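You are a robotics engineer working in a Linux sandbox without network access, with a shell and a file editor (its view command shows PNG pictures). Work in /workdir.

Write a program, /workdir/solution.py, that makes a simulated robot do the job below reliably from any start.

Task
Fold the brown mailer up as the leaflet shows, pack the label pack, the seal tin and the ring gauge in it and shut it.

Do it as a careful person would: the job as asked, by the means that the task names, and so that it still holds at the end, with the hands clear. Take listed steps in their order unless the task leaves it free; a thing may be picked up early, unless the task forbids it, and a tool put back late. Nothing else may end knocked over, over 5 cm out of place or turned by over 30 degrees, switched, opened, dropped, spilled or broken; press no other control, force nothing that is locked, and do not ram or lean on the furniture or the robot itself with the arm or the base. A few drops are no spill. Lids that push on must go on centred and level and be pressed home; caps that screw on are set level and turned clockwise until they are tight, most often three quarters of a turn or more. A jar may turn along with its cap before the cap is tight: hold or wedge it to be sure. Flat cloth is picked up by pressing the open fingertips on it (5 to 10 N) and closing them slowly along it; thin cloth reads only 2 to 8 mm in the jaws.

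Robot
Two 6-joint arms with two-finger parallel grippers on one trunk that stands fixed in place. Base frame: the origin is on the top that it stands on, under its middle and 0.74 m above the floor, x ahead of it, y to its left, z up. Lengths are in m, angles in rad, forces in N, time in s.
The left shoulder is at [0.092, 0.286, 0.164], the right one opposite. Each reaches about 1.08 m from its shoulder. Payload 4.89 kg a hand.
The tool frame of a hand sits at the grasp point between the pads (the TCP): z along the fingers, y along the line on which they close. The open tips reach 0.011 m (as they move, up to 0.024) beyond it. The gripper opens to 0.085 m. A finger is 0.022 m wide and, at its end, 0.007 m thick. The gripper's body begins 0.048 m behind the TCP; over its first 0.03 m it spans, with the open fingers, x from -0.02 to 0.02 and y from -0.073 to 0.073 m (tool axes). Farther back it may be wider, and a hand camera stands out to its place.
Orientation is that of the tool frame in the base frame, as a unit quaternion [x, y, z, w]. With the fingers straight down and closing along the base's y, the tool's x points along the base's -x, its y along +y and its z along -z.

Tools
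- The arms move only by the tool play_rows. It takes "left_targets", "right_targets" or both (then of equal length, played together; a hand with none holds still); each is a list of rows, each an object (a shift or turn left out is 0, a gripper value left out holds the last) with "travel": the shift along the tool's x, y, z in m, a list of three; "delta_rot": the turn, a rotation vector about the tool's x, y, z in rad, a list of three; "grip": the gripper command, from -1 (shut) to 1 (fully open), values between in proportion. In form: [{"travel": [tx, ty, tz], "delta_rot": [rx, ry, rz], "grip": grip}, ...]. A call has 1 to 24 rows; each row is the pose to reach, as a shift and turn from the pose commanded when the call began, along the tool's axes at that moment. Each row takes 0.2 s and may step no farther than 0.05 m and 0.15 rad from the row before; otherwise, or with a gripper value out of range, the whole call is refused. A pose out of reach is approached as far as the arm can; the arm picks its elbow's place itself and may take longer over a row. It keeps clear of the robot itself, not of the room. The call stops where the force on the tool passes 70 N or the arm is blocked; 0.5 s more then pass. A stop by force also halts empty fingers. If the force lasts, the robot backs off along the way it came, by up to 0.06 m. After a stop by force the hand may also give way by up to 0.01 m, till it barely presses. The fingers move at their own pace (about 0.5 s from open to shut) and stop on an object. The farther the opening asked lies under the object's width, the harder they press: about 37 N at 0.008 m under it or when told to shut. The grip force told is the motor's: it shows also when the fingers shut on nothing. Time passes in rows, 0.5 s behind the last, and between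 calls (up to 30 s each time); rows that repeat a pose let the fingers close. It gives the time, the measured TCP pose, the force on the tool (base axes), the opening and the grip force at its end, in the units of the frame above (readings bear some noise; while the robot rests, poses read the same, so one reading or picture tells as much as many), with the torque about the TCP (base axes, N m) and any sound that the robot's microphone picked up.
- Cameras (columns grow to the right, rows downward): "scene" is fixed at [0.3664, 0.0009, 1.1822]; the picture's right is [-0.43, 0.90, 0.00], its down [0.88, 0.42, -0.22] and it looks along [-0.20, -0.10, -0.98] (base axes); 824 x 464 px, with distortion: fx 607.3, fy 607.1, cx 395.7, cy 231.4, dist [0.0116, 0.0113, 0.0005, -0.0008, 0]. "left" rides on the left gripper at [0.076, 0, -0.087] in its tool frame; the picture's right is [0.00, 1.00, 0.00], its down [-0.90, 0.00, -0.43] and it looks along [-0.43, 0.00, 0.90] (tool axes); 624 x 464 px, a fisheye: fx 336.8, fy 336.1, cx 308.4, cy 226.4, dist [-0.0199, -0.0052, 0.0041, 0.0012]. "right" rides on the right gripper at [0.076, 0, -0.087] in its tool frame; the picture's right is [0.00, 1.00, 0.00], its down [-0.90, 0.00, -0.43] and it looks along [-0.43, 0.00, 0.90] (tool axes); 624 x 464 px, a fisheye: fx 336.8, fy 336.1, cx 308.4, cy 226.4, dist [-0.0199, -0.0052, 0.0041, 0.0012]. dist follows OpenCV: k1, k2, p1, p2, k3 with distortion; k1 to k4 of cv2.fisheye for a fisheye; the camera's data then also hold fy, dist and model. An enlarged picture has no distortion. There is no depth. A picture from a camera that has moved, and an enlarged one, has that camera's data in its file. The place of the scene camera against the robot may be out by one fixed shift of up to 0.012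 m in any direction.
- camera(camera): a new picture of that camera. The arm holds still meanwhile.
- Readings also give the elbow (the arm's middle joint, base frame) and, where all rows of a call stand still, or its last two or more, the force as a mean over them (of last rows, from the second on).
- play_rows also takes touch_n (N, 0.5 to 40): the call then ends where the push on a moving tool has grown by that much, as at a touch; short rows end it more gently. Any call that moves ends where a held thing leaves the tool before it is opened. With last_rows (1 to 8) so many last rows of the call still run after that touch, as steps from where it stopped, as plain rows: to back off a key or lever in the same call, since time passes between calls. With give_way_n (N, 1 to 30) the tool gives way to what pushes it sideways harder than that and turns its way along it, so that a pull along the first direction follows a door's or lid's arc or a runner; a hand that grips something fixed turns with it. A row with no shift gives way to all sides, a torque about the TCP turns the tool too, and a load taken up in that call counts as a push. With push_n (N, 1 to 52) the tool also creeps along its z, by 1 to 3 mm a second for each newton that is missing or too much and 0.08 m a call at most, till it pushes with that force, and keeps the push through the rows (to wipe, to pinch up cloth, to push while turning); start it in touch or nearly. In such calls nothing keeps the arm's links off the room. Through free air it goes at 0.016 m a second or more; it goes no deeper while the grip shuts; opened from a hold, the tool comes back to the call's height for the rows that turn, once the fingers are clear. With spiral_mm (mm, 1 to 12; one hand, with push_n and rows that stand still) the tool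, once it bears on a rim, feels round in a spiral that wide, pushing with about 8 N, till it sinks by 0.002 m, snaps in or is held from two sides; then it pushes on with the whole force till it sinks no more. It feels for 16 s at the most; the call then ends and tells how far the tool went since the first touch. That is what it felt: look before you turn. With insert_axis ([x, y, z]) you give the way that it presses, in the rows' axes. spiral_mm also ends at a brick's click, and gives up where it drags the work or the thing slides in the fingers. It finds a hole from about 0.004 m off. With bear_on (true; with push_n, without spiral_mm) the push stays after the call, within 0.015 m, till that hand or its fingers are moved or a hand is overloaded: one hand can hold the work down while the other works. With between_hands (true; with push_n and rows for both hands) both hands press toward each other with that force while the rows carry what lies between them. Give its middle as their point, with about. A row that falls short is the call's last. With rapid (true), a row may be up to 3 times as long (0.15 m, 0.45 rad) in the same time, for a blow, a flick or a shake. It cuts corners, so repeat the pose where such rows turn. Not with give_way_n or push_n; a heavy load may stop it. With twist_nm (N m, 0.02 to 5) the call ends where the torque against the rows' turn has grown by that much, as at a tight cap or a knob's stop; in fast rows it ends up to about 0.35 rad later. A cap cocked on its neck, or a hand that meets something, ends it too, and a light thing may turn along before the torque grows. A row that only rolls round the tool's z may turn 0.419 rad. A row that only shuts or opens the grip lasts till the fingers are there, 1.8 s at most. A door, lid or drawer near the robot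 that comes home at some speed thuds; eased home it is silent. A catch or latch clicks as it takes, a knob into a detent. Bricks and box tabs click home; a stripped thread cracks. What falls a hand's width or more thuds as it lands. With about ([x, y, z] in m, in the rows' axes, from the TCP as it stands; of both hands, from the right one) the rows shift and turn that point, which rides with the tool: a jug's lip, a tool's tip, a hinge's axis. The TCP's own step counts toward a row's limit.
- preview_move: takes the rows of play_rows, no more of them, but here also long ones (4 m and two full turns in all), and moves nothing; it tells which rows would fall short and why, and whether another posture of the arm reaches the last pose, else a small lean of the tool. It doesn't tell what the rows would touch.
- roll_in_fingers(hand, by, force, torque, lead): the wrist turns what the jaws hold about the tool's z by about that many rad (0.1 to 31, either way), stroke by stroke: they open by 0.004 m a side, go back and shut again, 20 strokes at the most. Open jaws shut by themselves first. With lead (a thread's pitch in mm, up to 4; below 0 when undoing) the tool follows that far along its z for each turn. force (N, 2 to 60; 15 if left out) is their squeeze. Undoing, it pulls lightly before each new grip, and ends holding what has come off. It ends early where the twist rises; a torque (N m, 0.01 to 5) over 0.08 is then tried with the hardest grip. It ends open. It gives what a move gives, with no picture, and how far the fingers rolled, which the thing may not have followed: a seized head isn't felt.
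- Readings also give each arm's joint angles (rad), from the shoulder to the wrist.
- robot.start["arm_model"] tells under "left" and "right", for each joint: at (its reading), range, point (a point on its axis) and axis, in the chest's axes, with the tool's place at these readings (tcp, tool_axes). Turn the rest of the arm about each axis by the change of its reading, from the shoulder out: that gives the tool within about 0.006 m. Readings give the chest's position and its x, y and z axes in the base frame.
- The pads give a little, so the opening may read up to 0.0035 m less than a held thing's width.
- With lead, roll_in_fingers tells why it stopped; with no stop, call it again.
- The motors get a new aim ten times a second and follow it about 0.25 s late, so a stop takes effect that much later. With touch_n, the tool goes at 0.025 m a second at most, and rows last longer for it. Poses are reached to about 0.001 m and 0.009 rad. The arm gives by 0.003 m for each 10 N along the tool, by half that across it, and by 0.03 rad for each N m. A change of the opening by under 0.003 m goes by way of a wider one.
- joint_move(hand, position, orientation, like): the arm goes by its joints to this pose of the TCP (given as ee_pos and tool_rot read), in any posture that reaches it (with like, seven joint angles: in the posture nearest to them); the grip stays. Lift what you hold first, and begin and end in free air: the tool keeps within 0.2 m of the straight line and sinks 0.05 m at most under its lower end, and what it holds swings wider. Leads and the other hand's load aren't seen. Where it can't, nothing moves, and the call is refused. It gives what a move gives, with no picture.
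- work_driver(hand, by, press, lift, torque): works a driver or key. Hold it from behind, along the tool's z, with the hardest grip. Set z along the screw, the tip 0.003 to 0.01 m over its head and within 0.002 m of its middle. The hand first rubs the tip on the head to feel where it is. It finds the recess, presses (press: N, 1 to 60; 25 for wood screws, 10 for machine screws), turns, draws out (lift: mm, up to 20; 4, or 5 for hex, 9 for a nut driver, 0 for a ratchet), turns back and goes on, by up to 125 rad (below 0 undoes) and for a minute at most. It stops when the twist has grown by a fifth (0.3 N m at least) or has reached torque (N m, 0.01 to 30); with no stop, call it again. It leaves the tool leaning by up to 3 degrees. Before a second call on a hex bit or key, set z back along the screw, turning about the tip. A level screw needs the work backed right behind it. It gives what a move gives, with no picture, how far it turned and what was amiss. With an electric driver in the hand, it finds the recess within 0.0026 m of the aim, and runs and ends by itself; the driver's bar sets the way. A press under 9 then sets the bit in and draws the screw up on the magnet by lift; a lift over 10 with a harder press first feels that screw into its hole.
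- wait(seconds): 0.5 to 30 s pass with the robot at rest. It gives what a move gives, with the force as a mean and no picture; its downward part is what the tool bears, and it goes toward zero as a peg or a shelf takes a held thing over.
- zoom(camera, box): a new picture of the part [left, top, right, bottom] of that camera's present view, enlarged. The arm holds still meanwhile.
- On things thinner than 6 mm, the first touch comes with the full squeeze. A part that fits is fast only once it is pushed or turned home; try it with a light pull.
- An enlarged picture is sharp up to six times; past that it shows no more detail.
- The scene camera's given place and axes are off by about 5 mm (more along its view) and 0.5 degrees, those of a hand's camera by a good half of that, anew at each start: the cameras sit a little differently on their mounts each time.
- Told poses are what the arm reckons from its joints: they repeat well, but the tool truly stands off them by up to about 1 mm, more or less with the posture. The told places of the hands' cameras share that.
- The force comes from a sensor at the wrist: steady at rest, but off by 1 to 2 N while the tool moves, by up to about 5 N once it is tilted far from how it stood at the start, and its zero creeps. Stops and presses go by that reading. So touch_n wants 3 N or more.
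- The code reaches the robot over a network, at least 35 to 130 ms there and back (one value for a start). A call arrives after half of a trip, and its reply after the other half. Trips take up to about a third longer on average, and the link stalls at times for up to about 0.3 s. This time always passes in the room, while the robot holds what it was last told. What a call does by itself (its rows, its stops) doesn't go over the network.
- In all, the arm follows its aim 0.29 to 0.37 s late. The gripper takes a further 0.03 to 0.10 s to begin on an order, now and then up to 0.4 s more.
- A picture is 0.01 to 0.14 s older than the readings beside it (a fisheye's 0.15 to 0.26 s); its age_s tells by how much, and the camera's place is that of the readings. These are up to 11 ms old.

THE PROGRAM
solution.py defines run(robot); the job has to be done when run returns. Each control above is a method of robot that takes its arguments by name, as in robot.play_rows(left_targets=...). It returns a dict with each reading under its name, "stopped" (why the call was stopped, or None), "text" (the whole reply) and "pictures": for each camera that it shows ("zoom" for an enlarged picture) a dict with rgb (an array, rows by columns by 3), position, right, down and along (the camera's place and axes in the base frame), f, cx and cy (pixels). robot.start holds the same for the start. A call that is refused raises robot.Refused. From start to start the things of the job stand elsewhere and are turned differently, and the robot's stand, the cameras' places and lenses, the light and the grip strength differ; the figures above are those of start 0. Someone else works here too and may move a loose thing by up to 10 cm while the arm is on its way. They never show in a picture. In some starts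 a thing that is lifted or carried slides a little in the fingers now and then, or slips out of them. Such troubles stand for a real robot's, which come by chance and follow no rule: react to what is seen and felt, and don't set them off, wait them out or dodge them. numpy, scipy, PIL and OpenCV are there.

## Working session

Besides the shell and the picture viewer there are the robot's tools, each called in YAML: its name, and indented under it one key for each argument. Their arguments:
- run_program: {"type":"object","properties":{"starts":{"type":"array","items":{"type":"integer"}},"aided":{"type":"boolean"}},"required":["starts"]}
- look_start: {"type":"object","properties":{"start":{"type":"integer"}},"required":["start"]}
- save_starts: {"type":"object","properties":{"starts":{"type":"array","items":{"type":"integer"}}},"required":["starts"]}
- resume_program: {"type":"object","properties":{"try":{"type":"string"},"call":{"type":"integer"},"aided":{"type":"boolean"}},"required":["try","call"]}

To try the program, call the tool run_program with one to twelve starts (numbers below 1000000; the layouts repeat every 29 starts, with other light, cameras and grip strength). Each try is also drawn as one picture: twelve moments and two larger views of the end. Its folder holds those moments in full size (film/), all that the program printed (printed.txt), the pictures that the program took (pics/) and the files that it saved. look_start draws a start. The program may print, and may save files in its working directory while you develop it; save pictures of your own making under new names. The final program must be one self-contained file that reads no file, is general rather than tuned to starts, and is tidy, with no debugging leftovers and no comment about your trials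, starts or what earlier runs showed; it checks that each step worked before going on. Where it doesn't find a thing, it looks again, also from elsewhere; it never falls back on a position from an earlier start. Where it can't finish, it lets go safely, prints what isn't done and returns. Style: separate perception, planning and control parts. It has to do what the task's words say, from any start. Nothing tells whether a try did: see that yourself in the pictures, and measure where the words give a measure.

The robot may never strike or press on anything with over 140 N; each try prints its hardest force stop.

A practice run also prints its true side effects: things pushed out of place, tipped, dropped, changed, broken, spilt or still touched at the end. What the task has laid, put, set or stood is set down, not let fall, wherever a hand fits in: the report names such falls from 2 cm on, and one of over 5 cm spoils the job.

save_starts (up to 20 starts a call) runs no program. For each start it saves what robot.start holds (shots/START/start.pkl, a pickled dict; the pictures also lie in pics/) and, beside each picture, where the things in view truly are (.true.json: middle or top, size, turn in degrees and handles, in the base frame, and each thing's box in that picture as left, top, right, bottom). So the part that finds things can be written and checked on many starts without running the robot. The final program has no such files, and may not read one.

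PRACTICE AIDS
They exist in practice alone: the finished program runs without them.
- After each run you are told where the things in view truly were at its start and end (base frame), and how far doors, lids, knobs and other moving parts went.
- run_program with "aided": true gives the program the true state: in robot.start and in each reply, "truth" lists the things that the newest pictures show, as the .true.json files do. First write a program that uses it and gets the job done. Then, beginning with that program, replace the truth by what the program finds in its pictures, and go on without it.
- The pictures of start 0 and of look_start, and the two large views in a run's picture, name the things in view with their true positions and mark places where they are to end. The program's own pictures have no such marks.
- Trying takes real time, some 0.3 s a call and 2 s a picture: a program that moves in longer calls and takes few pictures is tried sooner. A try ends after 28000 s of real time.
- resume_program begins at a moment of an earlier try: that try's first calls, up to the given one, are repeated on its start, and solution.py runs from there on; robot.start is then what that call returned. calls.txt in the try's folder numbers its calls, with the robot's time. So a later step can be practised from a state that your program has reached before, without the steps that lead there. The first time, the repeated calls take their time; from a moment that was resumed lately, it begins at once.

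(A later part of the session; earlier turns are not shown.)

```bash
cd /workdir; wc -l src/*.py
```

```text
   340 src/a_model.py
   432 src/b_perception.py
   281 src/c2_keys.py
   223 src/c_plan.py
   133 src/d_control.py
   650 src/e_job.py
   199 src/y_dev.py
    19 src/z_run.py
  2277 total
```

```bash
cd /workdir; cat src/a_model.py
```

```text
"""Fold the mailer, pack the three things in it and shut it.

Lengths are in mm and angles in degrees, except for joint angles and at the robot's interface.
The box frame lies under the middle of the mailer's floor: X to the box's right, Y towards the lid.
The parts of this file: models, perception, planning, control, the job.
"""
import contextlib
import copy
import itertools
import re
from collections import namedtuple

import cv2
import numpy as np
from scipy.optimize import least_squares
from scipy.sparse.csgraph import dijkstra
from scipy.spatial.transform import Rotation

# ======================================================================================
# Models: frames, the card, the arms
# ======================================================================================

HANDS = ('left', 'right')
OTHER = {'left': 'right', 'right': 'left'}
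SIDES = {'left': -1, 'right': 1}
UP = np.array([0.0, 0.0, 1.0])


class Failed(Exception):
    """A step could not be planned or did not work."""


class Blocked(Failed):
    """An arm cannot get where it should."""


class Slipped(Failed):
    """A thing is not in the fingers."""


def pose(rotation=np.eye(3), position=(0, 0, 0)):
    """4x4 frame(s) from rotation(s) and position(s)."""
    rotation, position = np.asarray(rotation, float), np.asarray(position, float)
    frame = np.zeros(np.broadcast_shapes(rotation.shape[:-2], position.shape[:-1]) + (4, 4))
    frame[..., :3, :3], frame[..., :3, 3], frame[..., 3, 3] = rotation, position, 1
    return frame


def turn(axis, angle):
    return Rotation.from_rotvec(np.radians(angle) * np.asarray(axis, float)).as_matrix()


def turn_about(point, axis, angle):
    spin = turn(axis, angle)
    return pose(spin, point - spin @ np.asarray(point, float))


def flat_pose(x, y, yaw):
    return pose(turn(UP, yaw), (x, y, 0))


def yaw_of(frame):
    return np.degrees(np.arctan2(frame[1, 0], frame[0, 0]))


def apply(frame, points):
    return np.asarray(points, float) @ frame[:3, :3].T + frame[:3, 3]


def shifted(frame, by):
    return pose(frame[..., :3, :3], frame[..., :3, 3] + by)


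def apart(a, b):
    """Distance and angle (rad) between two frames."""
    return np.linalg.norm(a[:3, 3] - b[:3, 3]), Rotation.from_matrix(a[:3, :3].T @ b[:3, :3]).magnitude()


def between(a, b, share):
    spin = Rotation.from_matrix(a[:3, :3].T @ b[:3, :3]).as_rotvec()
    return pose(a[:3, :3] @ Rotation.from_rotvec(spin * share).as_matrix(),
                a[:3, 3] + (b[:3, 3] - a[:3, 3]) * share)


# ---- the card ----

CARD = 3.0
Panel = namedtuple('Panel', 'parent out hinge outline')  # out: from the hinge to the free edge


def rectangle(x0, x1, y0, y1):
    return [(x0, y0), (x1, y0), (x1, y1), (x0, y1)]


def cut_panels():
    """The blank as it lies flat, each panel after its parent."""
    panels = {
        'floor': (None, (0, 0), 0, rectangle(-93.3, 93.3, -56.5, 56.5)),
        'front wall': ('floor', (0, -1), 56.5, rectangle(-90, 90, -123, -56.5)),
        'back wall': ('floor', (0, 1), 56.5, rectangle(-90, 90, 56.5, 123.5)),
        'lid': ('back wall', (0, 1), 123.5, rectangle(-82, 82, 123.5, 233)),
        'tuck flap': ('lid', (0, 1), 233, [(-77, 233), (77, 233), (77, 273), (71.1, 287.1), (57, 293),
                                           (-57, 293), (-71.1, 287.1), (-77, 273)]),
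    }
    ear = np.array([(90, 59.5), (141.5, 59.5), (141.5, 105), (118, 119), (90, 121)])
    wing = [(82, 126), (104, 131), (122, 143), (134, 158), (139.5, 172), (139.5, 205), (82, 226)]
    for side, sign in SIDES.items():
        for name, parent, hinge, outline in (
                ('front ear', 'front wall', 90, ear * (1, -1)),
                ('back ear', 'back wall', 90, ear),
                ('lid wing', 'lid', 82, wing),
                ('outer wall', 'floor', 93.3, rectangle(93.3, 160.3, -57.5, 57.5)),
                ('wall top', f'{side} outer wall', 160.3, rectangle(160.3, 167.1, -54, 54)),
                ('inner wall', f'{side} wall top', 167.1, rectangle(167.1, 231, -51, 51))):
            panels[f'{side} {name}'] = (parent, (sign, 0), hinge, np.array(outline) * (sign, 1))
    return {name: Panel(parent, np.array([*out, 0.0]), hinge, np.array(outline, float))
            for name, (parent, out, hinge, outline) in panels.items()}


def edge_lines(outline):
    """Outward normals and offsets of a convex outline's edges."""
    run = np.roll(outline, -1, 0) - outline
    normals = run[:, ::-1] * (1, -1) / np.linalg.norm(run, axis=1)[:, None]
    normals *= np.sign(((outline - outline.mean(0)) * normals).sum(1))[:, None]
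    return normals, (normals * outline).sum(1)


PANELS = cut_panels()
EDGES = {name: edge_lines(panel.outline) for name, panel in PANELS.items()}


def family(crease):
    """A panel and all that hangs on it."""
    names = [crease]
    for name, panel in PANELS.items():
        if panel.parent in names:
            names.append(name)
    return tuple(names)


def folded(name, angle):
    panel = PANELS[name]
    return turn_about(panel.out * panel.hinge + UP * CARD / 2, np.cross(panel.out, UP), angle)


def panel_frames(angles):
    """For each panel, the frame that takes its points on the flat blank to the box frame."""
    frames = {'floor': np.eye(4)}
    for name, panel in PANELS.items():
        if panel.parent:
            frames[name] = frames[panel.parent] @ folded(name, angles.get(name, 0))
    return frames


def rest_angle(fold, held=True):
    """Where a crease springs back to from this fold, at once or after being held."""
    return max(0.0, (0.63 if held else 0.53) * (fold - 8))


# ---- the things to pack ----

SIZES = {'label pack': (85, 52), 'seal tin': (52, 52), 'ring gauge': (53, 53)}
THING_HEIGHT = 16.0


def thing_spheres(name):
    """A thing as spheres in its own frame, which lies under its middle with x along its length."""
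    length, width = SIZES[name]
    if length == width:
        rim = np.exp(1j * np.radians(np.arange(0, 360, 30))) * (width / 2 - 7)
        spots = zip(rim.real, rim.imag)
    else:
        spots = itertools.product(np.linspace(-1, 1, 7) * (length / 2 - 7), np.linspace(-1, 1, 4) * (width / 2 - 7))
    return np.array([(x, y, THING_HEIGHT / 2, THING_HEIGHT / 2) for x, y in spots])


# ---- the arms: the right one is the mirror image of the left ----

SHOULDER = np.array([60.0, 420.0, 164.0])
JOINT_LOW = np.array([-2.967, -1.658, 0.035, -1.152, -2.967, -3.054])
JOINT_HIGH = np.array([2.967, 1.955, 2.862, 4.765, 2.967, 3.054])
UPPER_ARM, FOREARM, WRIST_DROP, WRIST_OFFSET, TOOL_LENGTH = 425.0, 392.0, 100.0, 134.0, 242.0
MIRROR = {'left': np.array([1.0, 1, 1]), 'right': np.array([1.0, -1, 1])}
FOOT_ROOM = 106.0  # the robot lets no hand come nearer than this to the axis of an arm's foot
MAX_OPENING = 85.0
CAMERA_MOUNT = pose(turn((0, 1, 0), -25.5) @ turn(UP, 90), (76, 0, -87))  # axes: right, down, along


def arm_points(hand, joints):
    """Joint places and link directions for rows of joint angles."""
    q = np.atleast_2d(joints).T[..., None]
    out = np.cos(q[0]) * (1, 0, 0) - np.sin(q[0]) * (0, 1, 0)
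    side = np.cross(UP, out)
    upper = np.sin(q[1]) * out + np.cos(q[1]) * UP
    fore = np.sin(q[1] + q[2]) * out + np.cos(q[1] + q[2]) * UP
    drop = np.cos(q[1] + q[2] - q[3]) * out - np.sin(q[1] + q[2] - q[3]) * UP
    z = -np.cos(q[4]) * side - np.sin(q[4]) * np.cross(drop, side)
    x = -np.cos(q[5]) * drop + np.sin(q[5]) * np.cross(z, drop)
    elbow = SHOULDER + UPPER_ARM * upper - 7 * side
    wrist1 = elbow + FOREARM * fore
    wrist2 = wrist1 - (WRIST_OFFSET - 7) * side
    wrist3 = wrist2 + WRIST_DROP * drop
    points = dict(base=SHOULDER + 0 * side, side=side, upper=upper, fore=fore, drop=drop, z=z, x=x,
                  shoulder=SHOULDER - 138 * side, elbow=elbow, wrist1=wrist1, wrist2=wrist2,
                  wrist3=wrist3, tcp=wrist3 + TOOL_LENGTH * z)
    points = {name: value * MIRROR[hand] for name, value in points.items()}
    points['y'] = np.cross(points['z'], points['x'])
    return points


def tool_poses(hand, joints):
    p = arm_points(hand, joints)
    return pose(np.stack([p['x'], p['y'], p['z']], -1), p['tcp'])


def joints_for(hand, poses):
    """Elbow-up joint angles for tool poses, and their distance from the joint limits (< 0: none)."""
    poses = np.reshape(poses, (-1, 4, 4))
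    x, z, tcp = (poses[:, :3, i] * MIRROR[hand] for i in (0, 2, 3))
    wrist = tcp - TOOL_LENGTH * z - SHOULDER
    radius = np.hypot(wrist[:, 0], wrist[:, 1])
    pan = -np.arctan2(wrist[:, 1], wrist[:, 0]) - np.arcsin(np.clip(WRIST_OFFSET / radius, -1, 1))
    pan = (pan + np.pi) % (2 * np.pi) - np.pi
    out = np.stack([np.cos(pan), -np.sin(pan), 0 * pan], 1)
    side = np.cross(UP, out)
    swing = np.arccos(np.clip(-(z * side).sum(1), -0.9999, 0.9999))
    drop = np.cross(z, side) / np.sin(swing)[:, None]
    reach = wrist - WRIST_DROP * drop
    ahead, above = (reach * out).sum(1), reach[:, 2]
    cosine = (ahead ** 2 + above ** 2 - UPPER_ARM ** 2 - FOREARM ** 2) / (2 * UPPER_ARM * FOREARM)
    elbow = np.arccos(np.clip(cosine, -1, 1))
    lift = np.arctan2(ahead, above) - np.arctan2(FOREARM * np.sin(elbow), UPPER_ARM + FOREARM * np.cos(elbow))
    pitch = (lift + elbow - np.arctan2(-drop[:, 2], (drop * out).sum(1)) + 1.335) % (2 * np.pi) - 1.335
    roll = np.arctan2((x * np.cross(z, drop)).sum(1), -(x * drop).sum(1))
    joints = np.stack([pan, lift, elbow, pitch, swing, roll], 1)
    room = np.minimum(joints - JOINT_LOW, JOINT_HIGH - joints).min(1)
    room = np.minimum(room, np.sin(swing) - 0.25)
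    return joints, np.where((radius > WRIST_OFFSET + 5) & (abs(cosine) < 1), room, -1)


def arm_capsules(p, opening=0.0):
    """The links as capsules (starts, ends, radii), from the base to the hand."""
    side, x, y, z, tcp = p['side'], p['x'], p['y'], p['z'], p['tcp']
    starts, ends, radii = zip(
        (p['base'] - 100 * UP, p['base'] + 20 * UP, 60),
        (p['shoulder'] - 20 * side, p['shoulder'] + 100 * side, 60),
        (p['shoulder'], p['shoulder'] + 400 * p['upper'], 50),
        (p['elbow'] - 140 * side, p['elbow'] - 20 * side, 55),
        (p['elbow'] + 10 * p['fore'], p['wrist1'], 38),
        (p['wrist1'] + 20 * side, p['wrist1'] - 120 * side, 40),
        (p['wrist2'] - 10 * p['drop'], p['wrist2'] + 110 * p['drop'], 40),
        (p['wrist3'] - 20 * z, p['wrist3'] + 80 * z, 40),
        (tcp - 150 * z, tcp - 100 * z, 40),
        (tcp - 65 * z - 45 * y, tcp - 65 * z + 45 * y, 20),
        (tcp - 40 * z, tcp + 12 * z, 13),
        (tcp - 100 * z + 76 * x, tcp - 115 * z + 40 * x, 18),
        (tcp - 98 * z - 40 * x, tcp - 110 * z - 40 * x, 20),
        *((tcp - 40 * z + 0.7 * spread * y, tcp + 5 * z + 0.5 * spread * y, 13) for spread in (-opening, opening)))
    return np.stack(starts, 1), np.stack(ends, 1), np.array(radii, float)


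MAST = (np.array([[(0, 0, -20), (-70, 0, 95), (-3, 0, 100), (-68, 0, 400.0)]]),
        np.array([[(0, 0, 30), (45, 0, 95), (-68, 0, 400), (-170, 0, 760.0)]]), np.array([50, 30, 20, 20.0]))
OWN_PAIRS = np.array([(i, j) for i in range(5) for j in range(i + 4, 13)]).T


def tip_reach(opening):
    """How far the fingertips stand beyond the TCP."""
    return np.sqrt(57.15 ** 2 - (opening / 2 - 5) ** 2) - 32.8


def hand_spheres(opening):
    """The hand as spheres in the tool frame: rows of x, y, z, radius."""
    half, tip = opening / 2, tip_reach(opening)
    inner = np.array([half + 7.7, tip - 44.3])
    outer = inner + (17.9, -6.5)
    swing = np.arccos((half - 5) / 57.15) - 0.855
    knuckle = (30.6, -83.5) + 31.7 * np.array([np.cos(swing - 0.12), np.sin(swing - 0.12)])
    finger = [(x, half + 3.5, tip - depth, 4.5) for x in (-6.5, 0, 6.5) for depth in (4.5, 13, 22, 32)]
    finger += [(0, half + 7, tip - depth, 6.5) for depth in (13, 23, 33)]
    finger += [(x, *point, 7) for x in (-6.5, 6.5) for point in np.linspace(outer, knuckle, 4)]
    finger += [(x, *point, 7) for x in (-12, 12) for point in np.linspace(inner, (12.7, -77), 4)]
    finger += [(0, *(inner + outer) / 2 + (0, 5), 9), (0, *(knuckle + (30.6, -83.5)) / 2, 12)]
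    body = [(0, y, -84, 20) for y in (-20, 0, 20)] + [(0, 0, z, 39) for z in (-118, -150, -185, -220, -255)]
    body += [(78, y, -97, 16) for y in (-8, 8)] + [(50, 0, -112, 16), (-39, 0, -98, 19), (-39, 0, -120, 19)]
    return np.vstack([finger, np.array(finger) * (1, -1, 1, 1), body])


SHUT_TIP = np.array([(x * a, y * b, z) for x, y, z in ((11, 5.7, 24), (7, 12.7, 17.7))
                     for a in (-1, 1) for b in (-1, 1)])


class World:
    """What the program believes: the box, the table's edge, loose things and the arms."""

    def __init__(self):
        self.box = None
        self.angles = dict.fromkeys(PANELS, 0.0)
        self.locked = set()
        self.table_edge = np.inf
        self.things = {}
        self.loads = {}
        self.joints = {}
        self.opening = {}

    def imagine(self, box=None, angles=(), joints=()):
        """A copy with another place of the box, other creases or other (rows of) joint angles."""
        other = copy.copy(self)
        other.box = self.box if box is None else box
        other.angles, other.joints = {**self.angles, **dict(angles)}, {**self.joints, **dict(joints)}
        return other

    def tipped(self, crease, angle, angles=()):
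        """A copy in which a panel still lies flat, and the floor is tipped up about the crease to it."""
        return self.imagine(self.box @ folded(crease, -angle), {crease: angle, **dict(angles)})

    def sweep(self, crease, angles):
        return [self.imagine(angles={crease: angle}) for angle in angles]

    def passing(self, hand, poses):
        """A copy in which an arm fills all the room that it takes on its way through some poses."""
        return self.imagine(joints={hand: joints_for(hand, np.array(poses))[0]})

    def along(self, direction):
        """A direction of the box frame in the base frame."""
        return self.box[:3, :3] @ np.asarray(direction, float)

    def sign(self, hand):
        """+1 for the arm on the box's right, -1 for the other."""
        return 1 if self.box[1, 0] * MIRROR[hand][1] > 0 else -1

    def side(self, hand):
        return 'right' if self.sign(hand) > 0 else 'left'

    def is_packed(self, name):
        return name in self.things and all(abs(apply(np.linalg.inv(self.box), self.things[name][:3, 3]))
                                           < (85, 55, 55))

    def frame(self, panel):
        return self.box @ panel_frames(self.angles)[panel]
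```

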